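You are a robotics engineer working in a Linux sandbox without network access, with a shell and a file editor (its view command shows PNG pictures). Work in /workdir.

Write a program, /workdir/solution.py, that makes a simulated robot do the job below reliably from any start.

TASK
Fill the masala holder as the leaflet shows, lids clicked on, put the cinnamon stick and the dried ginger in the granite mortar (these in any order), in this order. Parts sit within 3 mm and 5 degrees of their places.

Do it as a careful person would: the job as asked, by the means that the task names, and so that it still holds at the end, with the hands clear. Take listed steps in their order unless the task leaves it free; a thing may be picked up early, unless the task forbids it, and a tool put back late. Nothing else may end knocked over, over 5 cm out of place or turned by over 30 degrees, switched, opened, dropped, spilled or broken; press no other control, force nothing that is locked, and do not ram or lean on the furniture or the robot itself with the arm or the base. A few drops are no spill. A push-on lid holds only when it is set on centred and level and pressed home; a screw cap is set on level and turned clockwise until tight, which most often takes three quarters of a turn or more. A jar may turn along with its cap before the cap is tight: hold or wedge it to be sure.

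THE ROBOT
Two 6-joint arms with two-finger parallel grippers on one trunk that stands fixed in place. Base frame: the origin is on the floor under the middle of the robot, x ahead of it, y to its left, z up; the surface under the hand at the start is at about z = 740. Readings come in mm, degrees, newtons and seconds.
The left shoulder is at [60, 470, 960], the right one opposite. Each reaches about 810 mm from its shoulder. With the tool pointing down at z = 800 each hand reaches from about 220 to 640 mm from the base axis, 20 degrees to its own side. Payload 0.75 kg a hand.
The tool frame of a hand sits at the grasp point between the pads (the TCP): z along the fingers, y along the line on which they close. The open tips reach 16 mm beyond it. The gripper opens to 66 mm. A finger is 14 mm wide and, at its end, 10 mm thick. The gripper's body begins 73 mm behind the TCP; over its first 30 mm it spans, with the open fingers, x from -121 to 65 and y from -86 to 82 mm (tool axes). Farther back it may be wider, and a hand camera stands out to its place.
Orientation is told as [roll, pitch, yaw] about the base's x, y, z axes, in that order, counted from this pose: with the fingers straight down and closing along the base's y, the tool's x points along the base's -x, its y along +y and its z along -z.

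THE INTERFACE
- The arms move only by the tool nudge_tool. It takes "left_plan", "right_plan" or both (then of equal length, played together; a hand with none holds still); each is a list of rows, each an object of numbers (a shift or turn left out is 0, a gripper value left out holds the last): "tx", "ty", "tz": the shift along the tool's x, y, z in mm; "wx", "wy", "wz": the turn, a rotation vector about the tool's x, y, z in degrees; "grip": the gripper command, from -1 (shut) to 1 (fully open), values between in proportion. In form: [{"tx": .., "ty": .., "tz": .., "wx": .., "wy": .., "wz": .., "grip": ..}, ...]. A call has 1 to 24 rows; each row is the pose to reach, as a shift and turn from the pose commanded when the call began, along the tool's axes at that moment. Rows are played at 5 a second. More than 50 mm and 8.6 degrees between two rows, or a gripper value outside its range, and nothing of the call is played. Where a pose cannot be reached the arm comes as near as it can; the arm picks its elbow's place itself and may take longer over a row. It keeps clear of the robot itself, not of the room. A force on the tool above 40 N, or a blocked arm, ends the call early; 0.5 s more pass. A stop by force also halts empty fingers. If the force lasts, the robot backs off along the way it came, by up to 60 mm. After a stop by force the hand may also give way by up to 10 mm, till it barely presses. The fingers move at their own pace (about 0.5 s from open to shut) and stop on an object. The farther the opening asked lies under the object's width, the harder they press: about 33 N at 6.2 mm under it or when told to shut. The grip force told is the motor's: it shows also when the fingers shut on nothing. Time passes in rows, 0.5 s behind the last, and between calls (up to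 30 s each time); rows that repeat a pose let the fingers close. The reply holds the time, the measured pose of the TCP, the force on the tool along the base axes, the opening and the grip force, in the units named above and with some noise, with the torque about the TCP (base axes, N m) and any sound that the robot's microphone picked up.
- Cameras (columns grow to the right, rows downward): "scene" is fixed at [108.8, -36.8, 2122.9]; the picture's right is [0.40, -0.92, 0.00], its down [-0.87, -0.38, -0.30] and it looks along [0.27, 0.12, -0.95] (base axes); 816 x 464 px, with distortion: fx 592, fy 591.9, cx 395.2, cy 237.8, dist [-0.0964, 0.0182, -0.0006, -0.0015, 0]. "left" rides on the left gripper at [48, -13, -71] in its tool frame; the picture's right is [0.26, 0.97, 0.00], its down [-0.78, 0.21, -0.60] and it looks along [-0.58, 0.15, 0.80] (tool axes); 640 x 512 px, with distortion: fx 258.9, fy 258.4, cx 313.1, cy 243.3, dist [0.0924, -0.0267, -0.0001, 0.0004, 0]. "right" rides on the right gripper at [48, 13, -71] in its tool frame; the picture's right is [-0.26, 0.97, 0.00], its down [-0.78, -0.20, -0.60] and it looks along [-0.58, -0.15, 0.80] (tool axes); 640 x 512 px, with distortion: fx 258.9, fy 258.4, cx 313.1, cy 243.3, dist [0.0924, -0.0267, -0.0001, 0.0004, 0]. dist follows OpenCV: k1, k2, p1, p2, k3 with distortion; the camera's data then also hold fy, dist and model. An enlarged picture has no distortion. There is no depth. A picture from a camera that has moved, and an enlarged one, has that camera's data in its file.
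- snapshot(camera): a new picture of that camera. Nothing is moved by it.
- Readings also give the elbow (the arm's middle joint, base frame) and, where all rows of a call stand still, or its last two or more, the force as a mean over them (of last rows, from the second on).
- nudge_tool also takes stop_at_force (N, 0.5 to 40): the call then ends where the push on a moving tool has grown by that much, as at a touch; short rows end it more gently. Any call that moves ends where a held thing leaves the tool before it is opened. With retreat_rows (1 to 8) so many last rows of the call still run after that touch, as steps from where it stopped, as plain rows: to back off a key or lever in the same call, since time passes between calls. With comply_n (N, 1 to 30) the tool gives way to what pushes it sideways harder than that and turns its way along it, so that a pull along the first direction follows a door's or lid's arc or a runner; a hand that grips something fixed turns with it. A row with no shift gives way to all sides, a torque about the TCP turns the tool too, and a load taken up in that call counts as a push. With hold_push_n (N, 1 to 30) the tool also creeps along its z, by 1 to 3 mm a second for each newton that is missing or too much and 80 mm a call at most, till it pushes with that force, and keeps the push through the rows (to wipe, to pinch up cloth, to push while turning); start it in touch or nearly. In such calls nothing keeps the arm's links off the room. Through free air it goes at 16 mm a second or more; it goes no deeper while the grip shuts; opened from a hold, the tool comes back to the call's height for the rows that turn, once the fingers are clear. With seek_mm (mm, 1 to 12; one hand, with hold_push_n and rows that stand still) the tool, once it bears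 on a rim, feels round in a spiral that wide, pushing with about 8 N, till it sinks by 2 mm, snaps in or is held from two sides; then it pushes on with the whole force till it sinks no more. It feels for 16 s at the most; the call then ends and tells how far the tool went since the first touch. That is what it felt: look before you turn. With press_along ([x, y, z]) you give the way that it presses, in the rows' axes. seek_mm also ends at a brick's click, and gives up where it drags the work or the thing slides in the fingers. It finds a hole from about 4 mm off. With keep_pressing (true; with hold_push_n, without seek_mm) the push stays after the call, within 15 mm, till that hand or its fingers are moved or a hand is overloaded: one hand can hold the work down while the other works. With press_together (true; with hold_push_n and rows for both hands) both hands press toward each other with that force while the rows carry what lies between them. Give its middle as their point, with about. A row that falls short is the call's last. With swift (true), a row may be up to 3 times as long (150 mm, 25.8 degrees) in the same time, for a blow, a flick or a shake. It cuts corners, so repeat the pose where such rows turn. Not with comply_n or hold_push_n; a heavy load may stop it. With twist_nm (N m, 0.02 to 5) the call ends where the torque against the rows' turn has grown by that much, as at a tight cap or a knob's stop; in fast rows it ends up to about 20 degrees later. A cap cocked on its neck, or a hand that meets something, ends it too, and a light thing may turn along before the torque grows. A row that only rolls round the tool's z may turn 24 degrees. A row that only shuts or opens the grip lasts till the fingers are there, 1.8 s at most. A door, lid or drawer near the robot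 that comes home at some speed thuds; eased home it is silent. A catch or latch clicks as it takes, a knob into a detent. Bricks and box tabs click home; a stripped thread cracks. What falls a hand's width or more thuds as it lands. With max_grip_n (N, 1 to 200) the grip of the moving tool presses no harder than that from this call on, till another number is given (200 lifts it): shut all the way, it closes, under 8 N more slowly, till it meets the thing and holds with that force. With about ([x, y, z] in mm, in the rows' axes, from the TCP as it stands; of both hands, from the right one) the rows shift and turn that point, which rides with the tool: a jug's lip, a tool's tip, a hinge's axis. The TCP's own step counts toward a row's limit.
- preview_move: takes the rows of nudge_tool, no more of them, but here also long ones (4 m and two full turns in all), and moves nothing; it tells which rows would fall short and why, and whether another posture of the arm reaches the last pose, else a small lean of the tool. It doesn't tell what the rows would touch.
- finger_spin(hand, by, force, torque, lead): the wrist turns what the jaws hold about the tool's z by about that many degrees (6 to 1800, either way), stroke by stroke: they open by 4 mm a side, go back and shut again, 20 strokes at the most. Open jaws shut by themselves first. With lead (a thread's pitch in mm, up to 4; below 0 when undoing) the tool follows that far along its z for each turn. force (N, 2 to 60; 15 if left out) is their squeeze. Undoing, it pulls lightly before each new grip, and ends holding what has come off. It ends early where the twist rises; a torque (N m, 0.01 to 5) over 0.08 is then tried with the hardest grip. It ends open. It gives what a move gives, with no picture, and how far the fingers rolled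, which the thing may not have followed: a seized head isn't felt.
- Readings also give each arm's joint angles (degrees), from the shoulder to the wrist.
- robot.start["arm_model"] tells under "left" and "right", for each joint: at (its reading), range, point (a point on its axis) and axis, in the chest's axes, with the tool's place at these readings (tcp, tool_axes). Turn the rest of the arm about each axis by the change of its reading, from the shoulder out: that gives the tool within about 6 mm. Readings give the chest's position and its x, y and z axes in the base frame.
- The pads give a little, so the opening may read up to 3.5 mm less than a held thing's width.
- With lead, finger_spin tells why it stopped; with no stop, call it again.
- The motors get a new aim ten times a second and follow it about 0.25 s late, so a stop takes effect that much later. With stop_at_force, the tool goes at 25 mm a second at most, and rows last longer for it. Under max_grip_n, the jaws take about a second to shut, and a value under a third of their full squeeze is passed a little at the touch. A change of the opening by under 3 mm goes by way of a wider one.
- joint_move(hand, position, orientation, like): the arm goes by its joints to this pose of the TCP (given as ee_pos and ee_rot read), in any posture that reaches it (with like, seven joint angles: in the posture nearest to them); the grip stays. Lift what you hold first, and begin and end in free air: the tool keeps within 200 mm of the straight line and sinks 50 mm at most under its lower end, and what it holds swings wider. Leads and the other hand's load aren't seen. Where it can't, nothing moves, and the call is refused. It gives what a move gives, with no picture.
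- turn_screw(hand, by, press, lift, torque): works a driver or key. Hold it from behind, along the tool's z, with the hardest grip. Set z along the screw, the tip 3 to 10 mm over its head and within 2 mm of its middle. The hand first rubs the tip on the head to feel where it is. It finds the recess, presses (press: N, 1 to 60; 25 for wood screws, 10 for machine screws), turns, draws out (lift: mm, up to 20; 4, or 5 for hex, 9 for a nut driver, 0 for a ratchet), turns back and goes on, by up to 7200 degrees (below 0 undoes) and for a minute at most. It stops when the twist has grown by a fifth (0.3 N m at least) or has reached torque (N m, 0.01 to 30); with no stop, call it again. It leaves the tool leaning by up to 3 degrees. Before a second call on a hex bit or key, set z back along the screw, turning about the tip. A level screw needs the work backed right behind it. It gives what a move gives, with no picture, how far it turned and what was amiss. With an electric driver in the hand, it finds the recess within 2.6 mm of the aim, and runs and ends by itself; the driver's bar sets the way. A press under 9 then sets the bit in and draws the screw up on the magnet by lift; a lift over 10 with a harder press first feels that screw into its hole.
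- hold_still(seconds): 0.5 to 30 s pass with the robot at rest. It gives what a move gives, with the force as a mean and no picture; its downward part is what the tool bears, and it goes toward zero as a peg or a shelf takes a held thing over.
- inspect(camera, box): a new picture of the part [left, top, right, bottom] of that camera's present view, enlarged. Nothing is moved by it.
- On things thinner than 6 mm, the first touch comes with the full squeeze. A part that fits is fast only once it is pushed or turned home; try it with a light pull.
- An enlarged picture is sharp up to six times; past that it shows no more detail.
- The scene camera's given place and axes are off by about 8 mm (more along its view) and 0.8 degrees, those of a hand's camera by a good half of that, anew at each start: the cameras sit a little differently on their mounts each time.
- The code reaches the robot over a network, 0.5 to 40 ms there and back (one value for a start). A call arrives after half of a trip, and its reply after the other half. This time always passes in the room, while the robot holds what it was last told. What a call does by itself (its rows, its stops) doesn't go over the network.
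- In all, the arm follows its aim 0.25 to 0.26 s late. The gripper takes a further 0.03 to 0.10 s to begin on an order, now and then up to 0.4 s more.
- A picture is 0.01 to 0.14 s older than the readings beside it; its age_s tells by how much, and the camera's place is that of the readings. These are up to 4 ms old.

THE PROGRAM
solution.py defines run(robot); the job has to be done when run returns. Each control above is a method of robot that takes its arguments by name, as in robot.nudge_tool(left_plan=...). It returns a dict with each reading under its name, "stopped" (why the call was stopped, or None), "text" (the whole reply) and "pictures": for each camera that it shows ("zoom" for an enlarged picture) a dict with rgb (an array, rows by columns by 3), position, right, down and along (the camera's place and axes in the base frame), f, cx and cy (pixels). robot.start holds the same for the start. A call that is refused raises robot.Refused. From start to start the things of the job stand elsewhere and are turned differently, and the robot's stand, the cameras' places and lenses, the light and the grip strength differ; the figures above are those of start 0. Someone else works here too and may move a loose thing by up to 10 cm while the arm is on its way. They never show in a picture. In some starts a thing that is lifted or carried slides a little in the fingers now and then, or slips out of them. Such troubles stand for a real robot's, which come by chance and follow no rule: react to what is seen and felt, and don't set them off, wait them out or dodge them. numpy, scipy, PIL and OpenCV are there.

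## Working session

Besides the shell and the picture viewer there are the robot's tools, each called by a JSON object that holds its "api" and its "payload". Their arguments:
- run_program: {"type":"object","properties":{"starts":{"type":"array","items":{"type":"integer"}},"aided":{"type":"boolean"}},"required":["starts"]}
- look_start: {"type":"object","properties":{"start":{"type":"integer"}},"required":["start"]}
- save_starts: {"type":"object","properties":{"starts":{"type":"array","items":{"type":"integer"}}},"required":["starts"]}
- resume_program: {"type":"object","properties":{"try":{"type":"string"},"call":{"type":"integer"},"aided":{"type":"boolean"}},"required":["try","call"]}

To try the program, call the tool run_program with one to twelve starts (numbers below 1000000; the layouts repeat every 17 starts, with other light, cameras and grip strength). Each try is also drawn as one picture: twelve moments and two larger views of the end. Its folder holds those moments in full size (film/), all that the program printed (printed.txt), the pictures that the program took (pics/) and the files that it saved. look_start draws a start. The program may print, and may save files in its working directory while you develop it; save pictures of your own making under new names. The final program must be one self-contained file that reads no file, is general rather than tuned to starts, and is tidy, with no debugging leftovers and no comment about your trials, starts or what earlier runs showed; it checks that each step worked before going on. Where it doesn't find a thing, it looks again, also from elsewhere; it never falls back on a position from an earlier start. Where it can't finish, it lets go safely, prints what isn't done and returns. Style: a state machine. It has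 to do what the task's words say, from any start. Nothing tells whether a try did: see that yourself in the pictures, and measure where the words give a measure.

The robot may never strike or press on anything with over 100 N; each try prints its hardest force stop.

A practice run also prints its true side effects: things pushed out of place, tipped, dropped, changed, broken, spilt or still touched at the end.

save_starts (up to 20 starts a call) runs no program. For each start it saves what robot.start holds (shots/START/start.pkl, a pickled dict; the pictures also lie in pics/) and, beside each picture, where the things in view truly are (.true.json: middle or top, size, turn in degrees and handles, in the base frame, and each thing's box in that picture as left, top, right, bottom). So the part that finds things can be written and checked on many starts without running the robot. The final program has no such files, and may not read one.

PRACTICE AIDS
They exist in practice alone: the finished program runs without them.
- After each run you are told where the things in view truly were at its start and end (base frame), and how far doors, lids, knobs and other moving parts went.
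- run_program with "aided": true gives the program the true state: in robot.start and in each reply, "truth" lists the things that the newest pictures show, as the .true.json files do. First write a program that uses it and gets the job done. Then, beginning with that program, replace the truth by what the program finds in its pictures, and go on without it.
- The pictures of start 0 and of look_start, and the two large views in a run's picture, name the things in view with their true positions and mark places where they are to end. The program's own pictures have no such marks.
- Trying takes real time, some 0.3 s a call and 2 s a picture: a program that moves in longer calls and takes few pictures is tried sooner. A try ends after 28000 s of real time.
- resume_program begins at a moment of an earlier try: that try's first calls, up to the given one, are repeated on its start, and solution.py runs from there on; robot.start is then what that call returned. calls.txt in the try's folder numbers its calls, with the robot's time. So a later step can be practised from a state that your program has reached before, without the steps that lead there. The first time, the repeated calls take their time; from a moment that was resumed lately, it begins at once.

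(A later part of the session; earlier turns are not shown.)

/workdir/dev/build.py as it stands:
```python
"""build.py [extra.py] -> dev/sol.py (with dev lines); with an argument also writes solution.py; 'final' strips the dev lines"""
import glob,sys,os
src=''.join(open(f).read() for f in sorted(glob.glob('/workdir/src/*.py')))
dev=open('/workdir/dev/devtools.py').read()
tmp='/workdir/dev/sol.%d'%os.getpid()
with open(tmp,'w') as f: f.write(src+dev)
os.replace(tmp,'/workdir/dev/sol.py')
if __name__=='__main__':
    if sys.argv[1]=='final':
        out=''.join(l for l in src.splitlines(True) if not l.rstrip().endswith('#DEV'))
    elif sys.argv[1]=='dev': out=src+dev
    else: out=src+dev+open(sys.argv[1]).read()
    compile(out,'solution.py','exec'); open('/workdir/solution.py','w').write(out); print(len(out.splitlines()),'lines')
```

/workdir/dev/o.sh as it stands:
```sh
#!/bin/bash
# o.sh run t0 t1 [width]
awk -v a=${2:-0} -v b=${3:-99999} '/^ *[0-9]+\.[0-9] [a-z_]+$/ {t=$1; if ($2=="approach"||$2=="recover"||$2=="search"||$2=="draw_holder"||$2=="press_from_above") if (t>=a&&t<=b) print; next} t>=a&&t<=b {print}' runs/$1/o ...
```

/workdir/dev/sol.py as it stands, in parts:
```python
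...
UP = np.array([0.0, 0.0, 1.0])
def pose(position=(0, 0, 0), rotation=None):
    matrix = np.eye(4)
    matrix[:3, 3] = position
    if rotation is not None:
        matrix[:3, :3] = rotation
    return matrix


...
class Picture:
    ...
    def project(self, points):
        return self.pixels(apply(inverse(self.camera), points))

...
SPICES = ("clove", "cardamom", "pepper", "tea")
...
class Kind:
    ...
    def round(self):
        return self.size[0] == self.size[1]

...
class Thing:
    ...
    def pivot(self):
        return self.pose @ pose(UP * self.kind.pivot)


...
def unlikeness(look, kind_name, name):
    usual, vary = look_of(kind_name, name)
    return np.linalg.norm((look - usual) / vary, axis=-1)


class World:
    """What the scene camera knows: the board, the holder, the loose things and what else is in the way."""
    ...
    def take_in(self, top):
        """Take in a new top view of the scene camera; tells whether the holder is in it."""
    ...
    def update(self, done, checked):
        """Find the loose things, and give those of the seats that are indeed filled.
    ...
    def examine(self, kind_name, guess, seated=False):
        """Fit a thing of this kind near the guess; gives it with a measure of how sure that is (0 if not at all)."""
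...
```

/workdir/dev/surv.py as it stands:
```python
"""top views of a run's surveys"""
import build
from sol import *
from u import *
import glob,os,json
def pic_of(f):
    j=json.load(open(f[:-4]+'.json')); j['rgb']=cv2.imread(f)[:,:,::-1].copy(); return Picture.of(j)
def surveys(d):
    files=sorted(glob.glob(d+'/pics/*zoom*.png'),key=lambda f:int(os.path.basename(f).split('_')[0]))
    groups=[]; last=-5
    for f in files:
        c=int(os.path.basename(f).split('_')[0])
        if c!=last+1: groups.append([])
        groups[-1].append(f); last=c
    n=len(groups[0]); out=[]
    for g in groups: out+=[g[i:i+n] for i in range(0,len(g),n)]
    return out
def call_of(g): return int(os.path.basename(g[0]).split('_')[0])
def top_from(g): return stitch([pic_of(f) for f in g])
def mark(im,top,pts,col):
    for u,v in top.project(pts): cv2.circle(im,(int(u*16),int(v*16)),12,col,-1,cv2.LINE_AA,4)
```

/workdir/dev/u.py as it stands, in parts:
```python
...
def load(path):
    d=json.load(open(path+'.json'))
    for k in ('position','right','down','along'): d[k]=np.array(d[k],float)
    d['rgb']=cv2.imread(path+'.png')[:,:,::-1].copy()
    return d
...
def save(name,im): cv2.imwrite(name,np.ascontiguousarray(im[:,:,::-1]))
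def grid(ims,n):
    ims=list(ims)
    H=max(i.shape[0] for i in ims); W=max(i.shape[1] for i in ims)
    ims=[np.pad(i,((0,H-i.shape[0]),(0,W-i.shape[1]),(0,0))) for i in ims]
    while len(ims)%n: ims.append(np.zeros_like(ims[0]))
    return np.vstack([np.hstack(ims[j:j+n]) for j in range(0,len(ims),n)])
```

{"api": "run_program", "payload": {"starts": [49,50,51,56,44,45,59,35]}}

```text
start 49: the program ran to its end; ended at 892 s after 590 calls; force stops 0; side effects: none; picture: runs/021_start49/film.png
truly, at the start (base frame, mm): teak masala holder middle [447.0, -32.0, 756.0], turned -90.0 degrees; clove tin middle [280.0, 130.0, 772.0], turned -56.0 degrees; cardamom tin middle [594.0, 93.0, 772.0], turned -94.0 degrees; pepper tin middle [414.0, 396.0, 771.0], turned 88.0 degrees; tea leaf tin middle [507.0, 401.0, 770.0], turned 101.0 degrees; granite mortar middle [410.0, -395.0, 773.0], turned 38.0 degrees; granite pestle middle [520.0, -312.0, 760.0], turned -90.0 degrees; wooden scoop middle [318.0, -243.0, 755.0], turned 175.0 degrees; steel tin lid middle [653.0, 184.0, 747.0], turned -114.0 degrees; steel tin lid middle [496.0, 318.0, 753.0], turned -87.0 degrees; steel tin lid middle [304.0, 353.0, 753.0], turned -100.0 degrees; steel tin lid middle [588.0, 301.0, 753.0], turned -87.0 degrees; cinnamon stick middle [601.0, -43.0, 754.0], turned 11.0 degrees; dried ginger middle [299.0, -182.0, 754.0], turned -126.0 degrees; cream work board middle [432.0, -32.0, 745.0], turned -90.0 degrees
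truly, at the end (base frame, mm): teak masala holder middle [448.0, -32.0, 756.0], turned -90.0 degrees; clove tin middle [513.0, 90.0, 780.0], turned -78.0 degrees; cardamom tin middle [514.0, 9.0, 780.0], turned -116.0 degrees; pepper tin middle [515.0, -72.0, 780.0], turned -52.0 degrees; tea leaf tin middle [514.0, -152.0, 780.0], turned 64.0 degrees; granite mortar middle [401.0, 53.0, 781.0], turned -26.0 degrees; granite pestle middle [427.0, -105.0, 768.0], turned -90.0 degrees; wooden scoop middle [372.0, -109.0, 763.0], turned -90.0 degrees; steel tin lid middle [515.0, -72.0, 803.0], turned -127.0 degrees; steel tin lid middle [513.0, 90.0, 803.0], turned -108.0 degrees; steel tin lid middle [514.0, -152.0, 803.0], turned -149.0 degrees; steel tin lid middle [514.0, 9.0, 803.0], turned -116.0 degrees; cinnamon stick middle [402.0, 53.0, 779.0], turned 128.0 degrees; dried ginger middle [401.0, 54.0, 795.0], turned 127.0 degrees

start 50: the program ran to its end; ended at 1080 s after 677 calls; force stops 0; side effects: none; picture: runs/021_start50/film.png
truly, at the start (base frame, mm): teak masala holder middle [447.0, 68.0, 756.0], turned -90.0 degrees; clove tin middle [359.0, 501.0, 770.0], turned -83.0 degrees; cardamom tin middle [408.0, 381.0, 772.0], turned -63.0 degrees; pepper tin middle [262.0, 453.0, 772.0], turned -104.0 degrees; tea leaf tin middle [263.0, 244.0, 772.0], turned -52.0 degrees; granite mortar middle [402.0, -177.0, 773.0], turned 90.0 degrees; granite pestle middle [520.0, -212.0, 760.0], turned -90.0 degrees; wooden scoop middle [601.0, -99.0, 755.0], turned 77.0 degrees; steel tin lid middle [430.0, 458.0, 753.0], turned 0.0 degrees; steel tin lid middle [674.0, 169.0, 747.0], turned 1.0 degrees; steel tin lid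 middle [602.0, 268.0, 753.0], turned -156.0 degrees; steel tin lid middle [570.0, 461.0, 753.0], turned -83.0 degrees; cinnamon stick middle [586.0, 155.0, 754.0], turned -90.0 degrees; dried ginger middle [282.0, 134.0, 754.0], turned 6.0 degrees; cream work board middle [432.0, 68.0, 745.0], turned -90.0 degrees
truly, at the end (base frame, mm): teak masala holder middle [447.0, 68.0, 756.0], turned -90.0 degrees; clove tin middle [514.0, 187.0, 780.0], turned -131.0 degrees; cardamom tin middle [512.0, 107.0, 780.0], turned -126.0 degrees; pepper tin middle [512.0, 28.0, 780.0], turned -4.0 degrees; tea leaf tin middle [511.0, -51.0, 780.0], turned 39.0 degrees; granite mortar middle [401.0, 152.0, 781.0], turned -166.0 degrees; granite pestle middle [426.0, -7.0, 768.0], turned -90.0 degrees; wooden scoop middle [301.0, -280.0, 755.0], turned -150.0 degrees; steel tin lid middle [512.0, 107.0, 803.0], turned -31.0 degrees; steel tin lid middle [514.0, 187.0, 803.0], turned -36.0 degrees; steel tin lid middle [511.0, -51.0, 803.0], turned -145.0 degrees; steel tin lid middle [512.0, 28.0, 803.0], turned -127.0 degrees; cinnamon stick middle [586.0, 155.0, 754.0], turned -90.0 degrees; dried ginger middle [282.0, 134.0, 754.0], turned 6.0 degrees
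Setback: the lid is no longer in sight
Setback: no way is seen to get the scoop in its slot
Setback: no way is seen to get the scoop in its slot
Setback: no way is seen to get the scoop in its slot
Setback: no way is seen to get the scoop in its slot
Setback: no way is seen to get the scoop in its slot
Setback: no way is seen to get the scoop in its slot
Setback: no way is seen to get the scoop in its slot
Setback: no way is seen to get the scoop in its slot
Not done: scoop in its slot
Not done: cinnamon in the mortar
Not done: ginger in the mortar

start 51: the program ran to its end; ended at 727 s after 461 calls; force stops 0; side effects: none; picture: runs/021_start51/film.png
truly, at the start (base frame, mm): teak masala holder middle [499.0, 66.0, 756.0], turned -90.0 degrees; clove tin middle [389.0, 362.0, 772.0], turned -88.0 degrees; cardamom tin middle [310.0, 316.0, 772.0], turned 137.0 degrees; pepper tin middle [567.0, 404.0, 772.0], turned -119.0 degrees; tea leaf tin middle [318.0, 58.0, 772.0], turned -107.0 degrees; granite mortar middle [452.0, -243.0, 773.0], turned 107.0 degrees; granite pestle middle [571.0, -214.0, 760.0], turned -90.0 degrees; wooden scoop middle [321.0, -157.0, 755.0], turned -95.0 degrees; steel tin lid middle [654.0, 162.0, 753.0], turned 120.0 degrees; steel tin lid middle [444.0, 501.0, 751.0], turned -99.0 degrees; steel tin lid middle [652.0, 403.0, 753.0], turned 110.0 degrees; steel tin lid middle [558.0, 564.0, 747.0], turned -8.0 degrees; cinnamon stick middle [584.0, 295.0, 754.0], turned 70.0 degrees; dried ginger middle [335.0, 166.0, 754.0], turned -42.0 degrees; cream work board middle [484.0, 66.0, 745.0], turned -90.0 degrees
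truly, at the end (base frame, mm): teak masala holder middle [496.0, 63.0, 756.0], turned -90.0 degrees; clove tin middle [562.0, 183.0, 780.0], turned -99.0 degrees; cardamom tin middle [561.0, 104.0, 780.0], turned 75.0 degrees; pepper tin middle [561.0, 25.0, 780.0], turned 167.0 degrees; tea leaf tin middle [563.0, -56.0, 780.0], turned -130.0 degrees; granite mortar middle [451.0, 147.0, 781.0], turned 68.0 degrees; granite pestle middle [473.0, -11.0, 768.0], turned -90.0 degrees; wooden scoop middle [423.0, -12.0, 763.0], turned -90.0 degrees; steel tin lid middle [563.0, -56.0, 803.0], turned 118.0 degrees; steel tin lid middle [562.0, 183.0, 803.0], turned -149.0 degrees; steel tin lid middle [561.0, 25.0, 803.0], turned 74.0 degrees; steel tin lid middle [561.0, 104.0, 803.0], turned -56.0 degrees; cinnamon stick middle [450.0, 146.0, 779.0], turned -39.0 degrees; dried ginger middle [450.0, 148.0, 795.0], turned -42.0 degrees

start 56: the program ran to its end; ended at 936 s after 320 calls; force stops 0; side effects: none; picture: runs/021_start56/film.png
truly, at the start (base frame, mm): teak masala holder middle [497.0, 68.0, 756.0], turned -90.0 degrees; clove tin middle [572.0, 501.0, 770.0], turned 171.0 degrees; cardamom tin middle [335.0, 298.0, 772.0], turned 130.0 degrees; pepper tin middle [625.0, 296.0, 772.0], turned -132.0 degrees; tea leaf tin middle [344.0, 214.0, 772.0], turned 3.0 degrees; granite mortar middle [452.0, -177.0, 773.0], turned 90.0 degrees; granite pestle middle [570.0, -212.0, 760.0], turned -90.0 degrees; wooden scoop middle [406.0, -286.0, 755.0], turned -118.0 degrees; steel tin lid middle [721.0, 365.0, 747.0], turned -57.0 degrees; steel tin lid middle [612.0, 405.0, 753.0], turned 117.0 degrees; steel tin lid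 middle [507.0, 507.0, 751.0], turned -178.0 degrees; steel tin lid middle [376.0, 449.0, 753.0], turned -95.0 degrees; cinnamon stick middle [341.0, -161.0, 754.0], turned -45.0 degrees; dried ginger middle [328.0, -60.0, 754.0], turned 140.0 degrees; cream work board middle [482.0, 68.0, 745.0], turned -90.0 degrees
truly, at the end (base frame, mm): teak masala holder middle [497.0, 68.0, 756.0], turned -90.0 degrees; clove tin middle [563.0, 29.0, 780.0], turned 108.0 degrees; cardamom tin middle [564.0, 108.0, 780.0], turned 140.0 degrees; pepper tin middle [630.0, 293.0, 772.0], turned -135.0 degrees; tea leaf tin middle [325.0, 76.0, 772.0], turned -30.0 degrees; granite mortar middle [452.0, -177.0, 773.0], turned 90.0 degrees; granite pestle middle [570.0, -212.0, 760.0], turned -90.0 degrees; wooden scoop middle [406.0, -286.0, 755.0], turned -118.0 degrees; steel tin lid middle [721.0, 365.0, 747.0], turned -57.0 degrees; steel tin lid middle [612.0, 405.0, 753.0], turned 117.0 degrees; steel tin lid middle [507.0, 507.0, 751.0], turned -178.0 degrees; steel tin lid middle [376.0, 449.0, 753.0], turned -95.0 degrees; cinnamon stick middle [341.0, -161.0, 754.0], turned -45.0 degrees; dried ginger middle [328.0, -60.0, 754.0], turned 140.0 degrees
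Setback: no way is seen to get the clove tin in its well
Setback: no way is seen to get the clove tin in its well
Setback: no way is seen to get the clove tin in its well
Setback: no way is seen to get the clove tin in its well
Setback: no way is seen to get the clove tin in its well
Setback: no way is seen to get the clove tin in its well
Setback: no way is seen to get the clove tin in its well
Setback: no way is seen to get the clove tin in its well
Setback: no way is seen to get the clove tin in its well
Not done: clove tin in its well
Not done: tea tin in its well
Not done: lid on the clove tin
Not done: lid on the cardamom tin
Not done: lid on the pepper tin
Not done: lid on the tea tin
Not done: mortar in its recess
Not done: pestle in its slot
Not done: scoop in its slot
Not done: cinnamon in the mortar
Not done: ginger in the mortar

start 44: the program ran to its end; ended at 803 s after 612 calls; force stops 1, the hardest at 54 N; side effects: none; picture: runs/021_start44/film.png
truly, at the start (base frame, mm): teak masala holder middle [553.0, -13.0, 756.0], turned -5.0 degrees; clove tin middle [562.0, 154.0, 772.0], turned 42.0 degrees; cardamom tin middle [658.0, 170.0, 772.0], turned -115.0 degrees; pepper tin middle [468.0, 263.0, 772.0], turned -168.0 degrees; tea leaf tin middle [716.0, 350.0, 766.0], turned 150.0 degrees; granite mortar middle [335.0, -270.0, 773.0], turned 170.0 degrees; granite pestle middle [570.0, -262.0, 760.0], turned -90.0 degrees; wooden scoop middle [454.0, -343.0, 755.0], turned 96.0 degrees; steel tin lid middle [335.0, 240.0, 753.0], turned 82.0 degrees; steel tin lid middle [397.0, 335.0, 753.0], turned -11.0 degrees; steel tin lid middle [643.0, 259.0, 753.0], turned -6.0 degrees; steel tin lid middle [460.0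, 419.0, 753.0], turned 50.0 degrees; cinnamon stick middle [348.0, 172.0, 754.0], turned -79.0 degrees; dried ginger middle [516.0, -167.0, 754.0], turned 157.0 degrees; cream work board middle [482.0, 18.0, 745.0], turned -90.0 degrees
truly, at the end (base frame, mm): teak masala holder middle [522.0, -18.0, 756.0], turned 3.0 degrees; clove tin middle [399.0, 43.0, 780.0], turned 31.0 degrees; cardamom tin middle [478.0, 46.0, 780.0], turned -133.0 degrees; pepper tin middle [560.0, 50.0, 780.0], turned -143.0 degrees; tea leaf tin middle [638.0, 53.0, 780.0], turned 155.0 degrees; granite mortar middle [440.0, -68.0, 781.0], turned -156.0 degrees; granite pestle middle [570.0, -262.0, 760.0], turned -90.0 degrees; wooden scoop middle [454.0, -343.0, 755.0], turned 95.0 degrees; steel tin lid middle [399.0, 43.0, 803.0], turned 90.0 degrees; steel tin lid middle [478.0, 46.0, 803.0], turned -16.0 degrees; steel tin lid middle [638.0, 53.0, 803.0], turned 8.0 degrees; steel tin lid middle [560.0, 50.0, 803.0], turned 96.0 degrees; cinnamon stick middle [348.0, 172.0, 754.0], turned -79.0 degrees; dried ginger middle [395.0, -224.0, 754.0], turned -155.0 degrees
Setback: stopped in row 9 (right hand): the held thing left the tool; the commanded pose is now the measured one
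Setback: stopped in row 6 (right hand): the force on the tool passed its limit at 54 N (the readings are from after the stop); the commanded pose is now the measured one
Setback: the fingers missed the hollow
Setback: no way is seen to get the pestle in its slot
Setback: no way is seen to get the pestle in its slot
Setback: no way is seen to get the pestle in its slot
Setback: no way is seen to get the pestle in its slot
Setback: no way is seen to get the pestle in its slot
Setback: no way is seen to get the pestle in its slot
Setback: no way is seen to get the pestle in its slot
Setback: no way is seen to get the pestle in its slot
Not done: pestle in its slot
Not done: scoop in its slot
Not done: cinnamon in the mortar
Not done: ginger in the mortar

start 45: the program ran to its end; ended at 961 s after 637 calls; force stops 0; side effects: none; picture: runs/021_start45/film.png
truly, at the start (base frame, mm): teak masala holder middle [494.0, 2.0, 756.0], turned -91.0 degrees; clove tin middle [423.0, 272.0, 772.0], turned 155.0 degrees; cardamom tin middle [346.0, 218.0, 772.0], turned -18.0 degrees; pepper tin middle [522.0, 234.0, 772.0], turned 180.0 degrees; tea leaf tin middle [657.0, 154.0, 772.0], turned -131.0 degrees; granite mortar middle [323.0, -263.0, 773.0], turned -9.0 degrees; granite pestle middle [562.0, -279.0, 760.0], turned -91.0 degrees; wooden scoop middle [615.0, -290.0, 755.0], turned -93.0 degrees; steel tin lid middle [562.0, 425.0, 753.0], turned 153.0 degrees; steel tin lid middle [418.0, 429.0, 753.0], turned -7.0 degrees; steel tin lid middle [597.0, 249.0, 753.0], turned 94.0 degrees; steel tin lid middle [650.0, 57.0, 753.0], turned -175.0 degrees; cinnamon stick middle [312.0, 0.0, 754.0], turned -141.0 degrees; dried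 ginger middle [637.0, -80.0, 754.0], turned 21.0 degrees; cream work board middle [479.0, 2.0, 745.0], turned -91.0 degrees
truly, at the end (base frame, mm): teak masala holder middle [493.0, 2.0, 756.0], turned -91.0 degrees; clove tin middle [561.0, 120.0, 780.0], turned 141.0 degrees; cardamom tin middle [559.0, 42.0, 780.0], turned -91.0 degrees; pepper tin middle [558.0, -40.0, 780.0], turned 82.0 degrees; tea leaf tin middle [558.0, -120.0, 780.0], turned 175.0 degrees; granite mortar middle [450.0, 87.0, 781.0], turned -70.0 degrees; granite pestle middle [472.0, -73.0, 768.0], turned -91.0 degrees; wooden scoop middle [417.0, -74.0, 763.0], turned -91.0 degrees; steel tin lid middle [558.0, -120.0, 803.0], turned 62.0 degrees; steel tin lid middle [561.0, 120.0, 803.0], turned -72.0 degrees; steel tin lid middle [559.0, 42.0, 803.0], turned 76.0 degrees; steel tin lid middle [558.0, -40.0, 803.0], turned -169.0 degrees; cinnamon stick middle [449.0, 86.0, 779.0], turned -43.0 degrees; dried ginger middle [447.0, 85.0, 795.0], turned 134.0 degrees
Setback: the cardamom tin is not where it was
Setback: stopped in row 10 (left hand): the held thing left the tool; the commanded pose is now the measured one

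start 59: the program ran to its end; ended at 881 s after 621 calls; force stops 0; side effects: none; picture: runs/021_start59/film.png
truly, at the start (base frame, mm): teak masala holder middle [507.0, -44.0, 756.0], turned -90.0 degrees; clove tin middle [318.0, 127.0, 772.0], turned 178.0 degrees; cardamom tin middle [537.0, 458.0, 766.0], turned -74.0 degrees; pepper tin middle [435.0, 388.0, 770.0], turned 169.0 degrees; tea leaf tin middle [694.0, 76.0, 769.0], turned -119.0 degrees; granite mortar middle [475.0, -339.0, 773.0], turned -160.0 degrees; granite pestle middle [581.0, -323.0, 760.0], turned -90.0 degrees; wooden scoop middle [355.0, -227.0, 755.0], turned 113.0 degrees; steel tin lid middle [513.0, 289.0, 753.0], turned -9.0 degrees; steel tin lid middle [489.0, 189.0, 753.0], turned 137.0 degrees; steel tin lid middle [655.0, 331.0, 753.0], turned 54.0 degrees; steel tin lid middle [662.0, 190.0, 753.0], turned -102.0 degrees; cinnamon stick middle [377.0, 191.0, 754.0], turned -138.0 degrees; dried ginger middle [364.0, -66.0, 754.0], turned 20.0 degrees; cream work board middle [492.0, -44.0, 745.0], turned -90.0 degrees
truly, at the end (base frame, mm): teak masala holder middle [507.0, -44.0, 756.0], turned -90.0 degrees; clove tin middle [572.0, 77.0, 780.0], turned -124.0 degrees; cardamom tin middle [572.0, -2.0, 780.0], turned -34.0 degrees; pepper tin middle [573.0, -84.0, 780.0], turned 88.0 degrees; tea leaf tin middle [574.0, -163.0, 780.0], turned 144.0 degrees; granite mortar middle [462.0, 41.0, 781.0], turned -156.0 degrees; granite pestle middle [487.0, -121.0, 768.0], turned -89.0 degrees; wooden scoop middle [432.0, -121.0, 763.0], turned -90.0 degrees; steel tin lid middle [573.0, -84.0, 803.0], turned -40.0 degrees; steel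 tin lid middle [574.0, -163.0, 803.0], turned 122.0 degrees; steel tin lid middle [572.0, 77.0, 803.0], turned 30.0 degrees; steel tin lid middle [572.0, -2.0, 803.0], turned -120.0 degrees; cinnamon stick middle [469.0, 35.0, 790.0], turned 130.0 degrees; dried ginger middle [460.0, 41.0, 779.0], turned 53.0 degrees
Setback: the pepper tin is not where it was

start 35: the program ran to its end; ended at 956 s after 719 calls; force stops 0; side effects: none; picture: runs/021_start35/film.png
truly, at the start (base frame, mm): teak masala holder middle [497.0, -32.0, 756.0], turned -90.0 degrees; clove tin middle [356.0, 126.0, 772.0], turned 179.0 degrees; cardamom tin middle [346.0, 354.0, 772.0], turned -101.0 degrees; pepper tin middle [449.0, 235.0, 772.0], turned -141.0 degrees; tea leaf tin middle [645.0, 370.0, 772.0], turned -52.0 degrees; granite mortar middle [458.0, -310.0, 773.0], turned -16.0 degrees; granite pestle middle [570.0, -312.0, 760.0], turned -90.0 degrees; wooden scoop middle [325.0, -292.0, 755.0], turned 118.0 degrees; steel tin lid middle [539.0, 358.0, 753.0], turned 80.0 degrees; steel tin lid middle [721.0, 291.0, 747.0], turned -3.0 degrees; steel tin lid middle [685.0, 120.0, 751.0], turned -29.0 degrees; steel tin lid middle [455.0, 375.0, 753.0], turned -97.0 degrees; cinnamon stick middle [309.0, 268.0, 754.0], turned -96.0 degrees; dried ginger middle [322.0, -185.0, 754.0], turned -2.0 degrees; cream work board middle [482.0, -32.0, 745.0], turned -90.0 degrees
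truly, at the end (base frame, mm): teak masala holder middle [497.0, -32.0, 756.0], turned -90.0 degrees; clove tin middle [564.0, 88.0, 780.0], turned 162.0 degrees; cardamom tin middle [562.0, 8.0, 780.0], turned -31.0 degrees; pepper tin middle [564.0, -72.0, 780.0], turned 139.0 degrees; tea leaf tin middle [562.0, -153.0, 780.0], turned -124.0 degrees; granite mortar middle [452.0, 53.0, 781.0], turned -16.0 degrees; granite pestle middle [477.0, -108.0, 768.0], turned -90.0 degrees; wooden scoop middle [422.0, -109.0, 763.0], turned -91.0 degrees; steel tin lid middle [564.0, 88.0, 803.0], turned 56.0 degrees; steel tin lid middle [562.0, -153.0, 803.0], turned -65.0 degrees; steel tin lid middle [562.0, 8.0, 803.0], turned -75.0 degrees; steel tin lid middle [564.0, -72.0, 803.0], turned -145.0 degrees; cinnamon stick middle [453.0, 53.0, 792.0], turned -48.0 degrees; dried ginger middle [450.0, 49.0, 779.0], turned 128.0 degrees
```

```bash
cd /workdir; dev/o.sh 021_start56 0 260 230 | grep -v "found\|  at \|width\|trimmed\|entered\|fingers\|worst" | head -24; cat > /tmp/s1.py <<'EOF'
from surv import *
import sol
L=[]
sol.SPY=True; sol.keep=lambda **k:L.append(k)
G=surveys('runs/021_start56')
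w=World(); w.take_in(top_from(G[0])); w.update([],set())
print('teak',w.teak)
ims=[]
for t in w.things:
    if t.kind_name=='tin':
        x,s=w.examine('tin',pose(t.pivot()[:3,3]-UP*52)); e=L[-1]; print(t.name,t.pose[:3,3].round(),'%.2f'%s,e['look'],[round(float(unlikeness(e['look'],'tin',n)),1) for n in SPICES])
for c in ((572,501),(335,298),(625,296),(344,214)):
    u,v=w.top.project(np.array([*c,780.])).astype(int); ims.append(cv2.resize(w.top.rgb[v-60:v+60,u-60:u+60],None,fx=2.5,fy=2.5))
save('/tmp/m.png',np.hstack(ims))
EOF
./py /tmp/s1.py
```

```text
 4 holder [470.87 48.75] -89.9 mor(425,-196,746/0) pes(739,284,740/0) sco(379,-304,746/0) cin(811,146,740/0) gin(806,286,740/0)
 22 holder [470.87 48.78] -89.9 mor(425,-196,746/0) pes(739,284,740/0) sco(379,-304,746/0) gin(807,288,740/0)
 136.3 search
 tea left to None tilt 0 effort 5.6
 185.3 approach
 at [ 0.19 -0.27 0.78] dz -0.8 q2 25.4 q5 39.5
 down [ 0.65 -0.91 -0.18] [-0.5, -0.7, 2.8]
 35 holder [470.9 48.78] -89.9 mor(425,-196,746/0) lid(481,487,745/8) lid(585,386,746/0) sco(379,-304,746/0) cin(316,-180,746/0) gin(826,240,740/0)
 224.1 search
teak [4.83 0.66 0.76]
```

View /tmp/m.png

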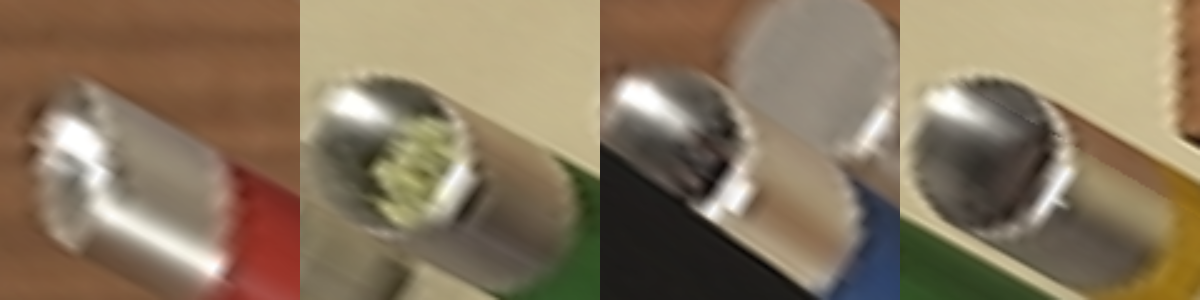

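```bash
cd /workdir && cat > /tmp/s1.py <<'EOF'
from surv import *
G=surveys('runs/021_start56'); print(len(G),len(G[0]))
top=top_from(G[0]); print(top.camera[:3,3]); 
fs=sorted(glob.glob('runs/021_start56/pics/000*')); print(fs)
ims=[cv2.resize(top.rgb,None,fx=.66,fy=.66,interpolation=cv2.INTER_AREA)]
for f in fs:
    if f.endswith('scene.png'): ims.append(cv2.imread(f)[...,::-1]); print(open(f[:-4]+'.json').read()[:400])
save('/tmp/m.png',grid(ims,1))
for d in sorted(glob.glob('runs/021_*')):
    p=pic_of(surveys(d)[0][0]); print(d,p.camera[:3,3].round())
for f in sorted(glob.glob('shots/*/start.pkl')):
    import pickle
    s=pickle.load(open(f,'rb'))['pictures']['scene']; print(f.split('/')[1],np.round(s['position']),round(s['f']),s['rgb'].shape,end='; ')
EOF
./py /tmp/s1.py
```

```text
15 4
[ -674.4 -1638.8  1537.9]
['runs/021_start56/pics/000_left.json', 'runs/021_start56/pics/000_left.png', 'runs/021_start56/pics/000_right.json', 'runs/021_start56/pics/000_right.png', 'runs/021_start56/pics/000_scene.json', 'runs/021_start56/pics/000_scene.png']
{"position": [-674.4, -1638.8, 1537.9], "right": [0.8325, -0.554, 0.0], "down": [-0.1807, -0.2715, -0.9453], "along": [0.5237, 0.787, -0.3261], "f": 592.0, "cx": 395.2, "cy": 237.8, "fy": 591.9, "dist": [-0.0964, 0.0182, -0.0006, -0.0015, 0], "model": "radial", "age_s": 0.086}
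runs/021_start35 [ 260.  345. 1716.]
runs/021_start44 [ 292. -274. 1734.]
runs/021_start45 [ -28.  209. 2100.]
runs/021_start49 [ 106. -190. 2120.]
runs/021_start50 [ 297. -139. 1782.]
runs/021_start51 [ 110.  122. 2137.]
runs/021_start56 [ -674. -1639.  1538.]
runs/021_start59 [ 174. -177. 1758.]
0 [ 109.  -37. 2123.] 592 (464, 816, 3); 1 [ 212. -347. 2069.] 558 (464, 816, 3); 10 [ 260.  308. 1739.] 505 (464, 816, 3); 11 [ 224.  203. 1807.] 518 (464, 816, 3); 12 [ 262. -305. 1777.] 495 (464, 816, 3); 13 [ 280.   29. 1814.] 459 (464, 816, 3); 14 [ 100.  319. 2059.] 592 (464, 816, 3); 15 [ 124. -347. 2106.] 585 (464, 816, 3); 16 [  41.  210. 2144.] 592 (464, 816, 3); 2 [ 256.  386. 1747.] 455 (464, 816, 3); 3 [ 136.  -53. 2147.] 592 (464, 816, 3); 4 [  77.  439. 2101.] 592 (464, 816, 3); 5 [ 283.  228. 1785.] 506 (464, 816, 3); 6 [ 380.  163. 1845.] 417 (464, 816, 3); 7 [ 321.   81. 1796.] 433 (464, 816, 3); 8 [  66.  387. 2052.] 592 (464, 816, 3); 9 [  91.   64. 2153.] 592 (464, 816, 3); 
```

View /tmp/m.png

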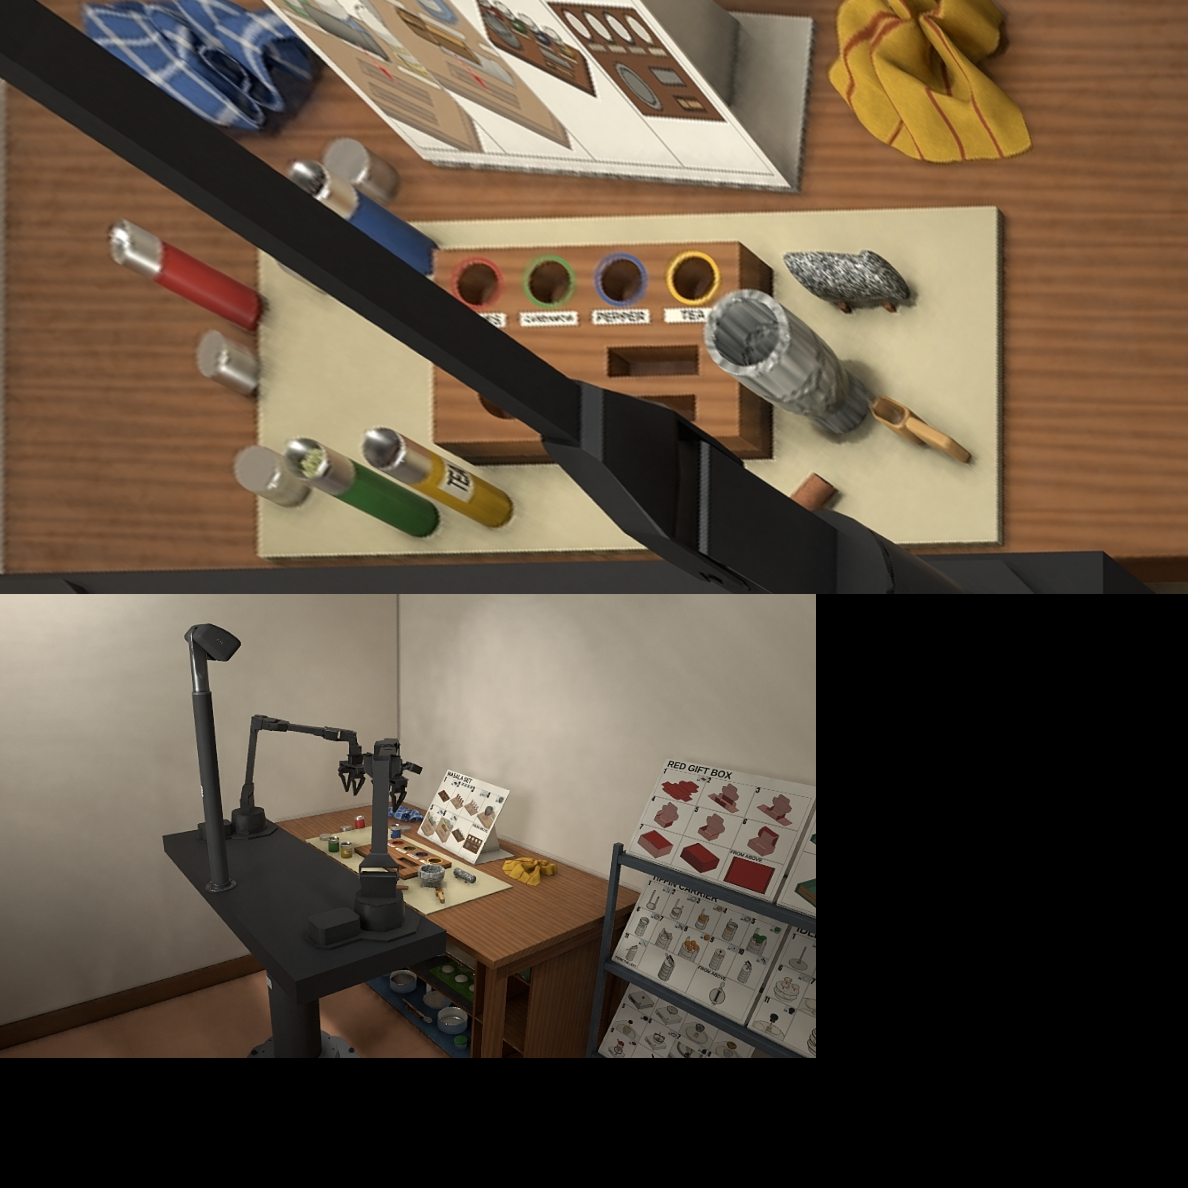

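```bash
cd /workdir; ls; wc -l src/*
```

```text
dev
out.txt
pics
py
runs
shots
solution.py
src
start0
   107 src/00_geometry.py
   244 src/10_picture.py
   258 src/20_things.py
   338 src/30_survey.py
   302 src/40_arm.py
    99 src/45_sight.py
   460 src/50_plan.py
   484 src/60_job.py
  2292 total
```

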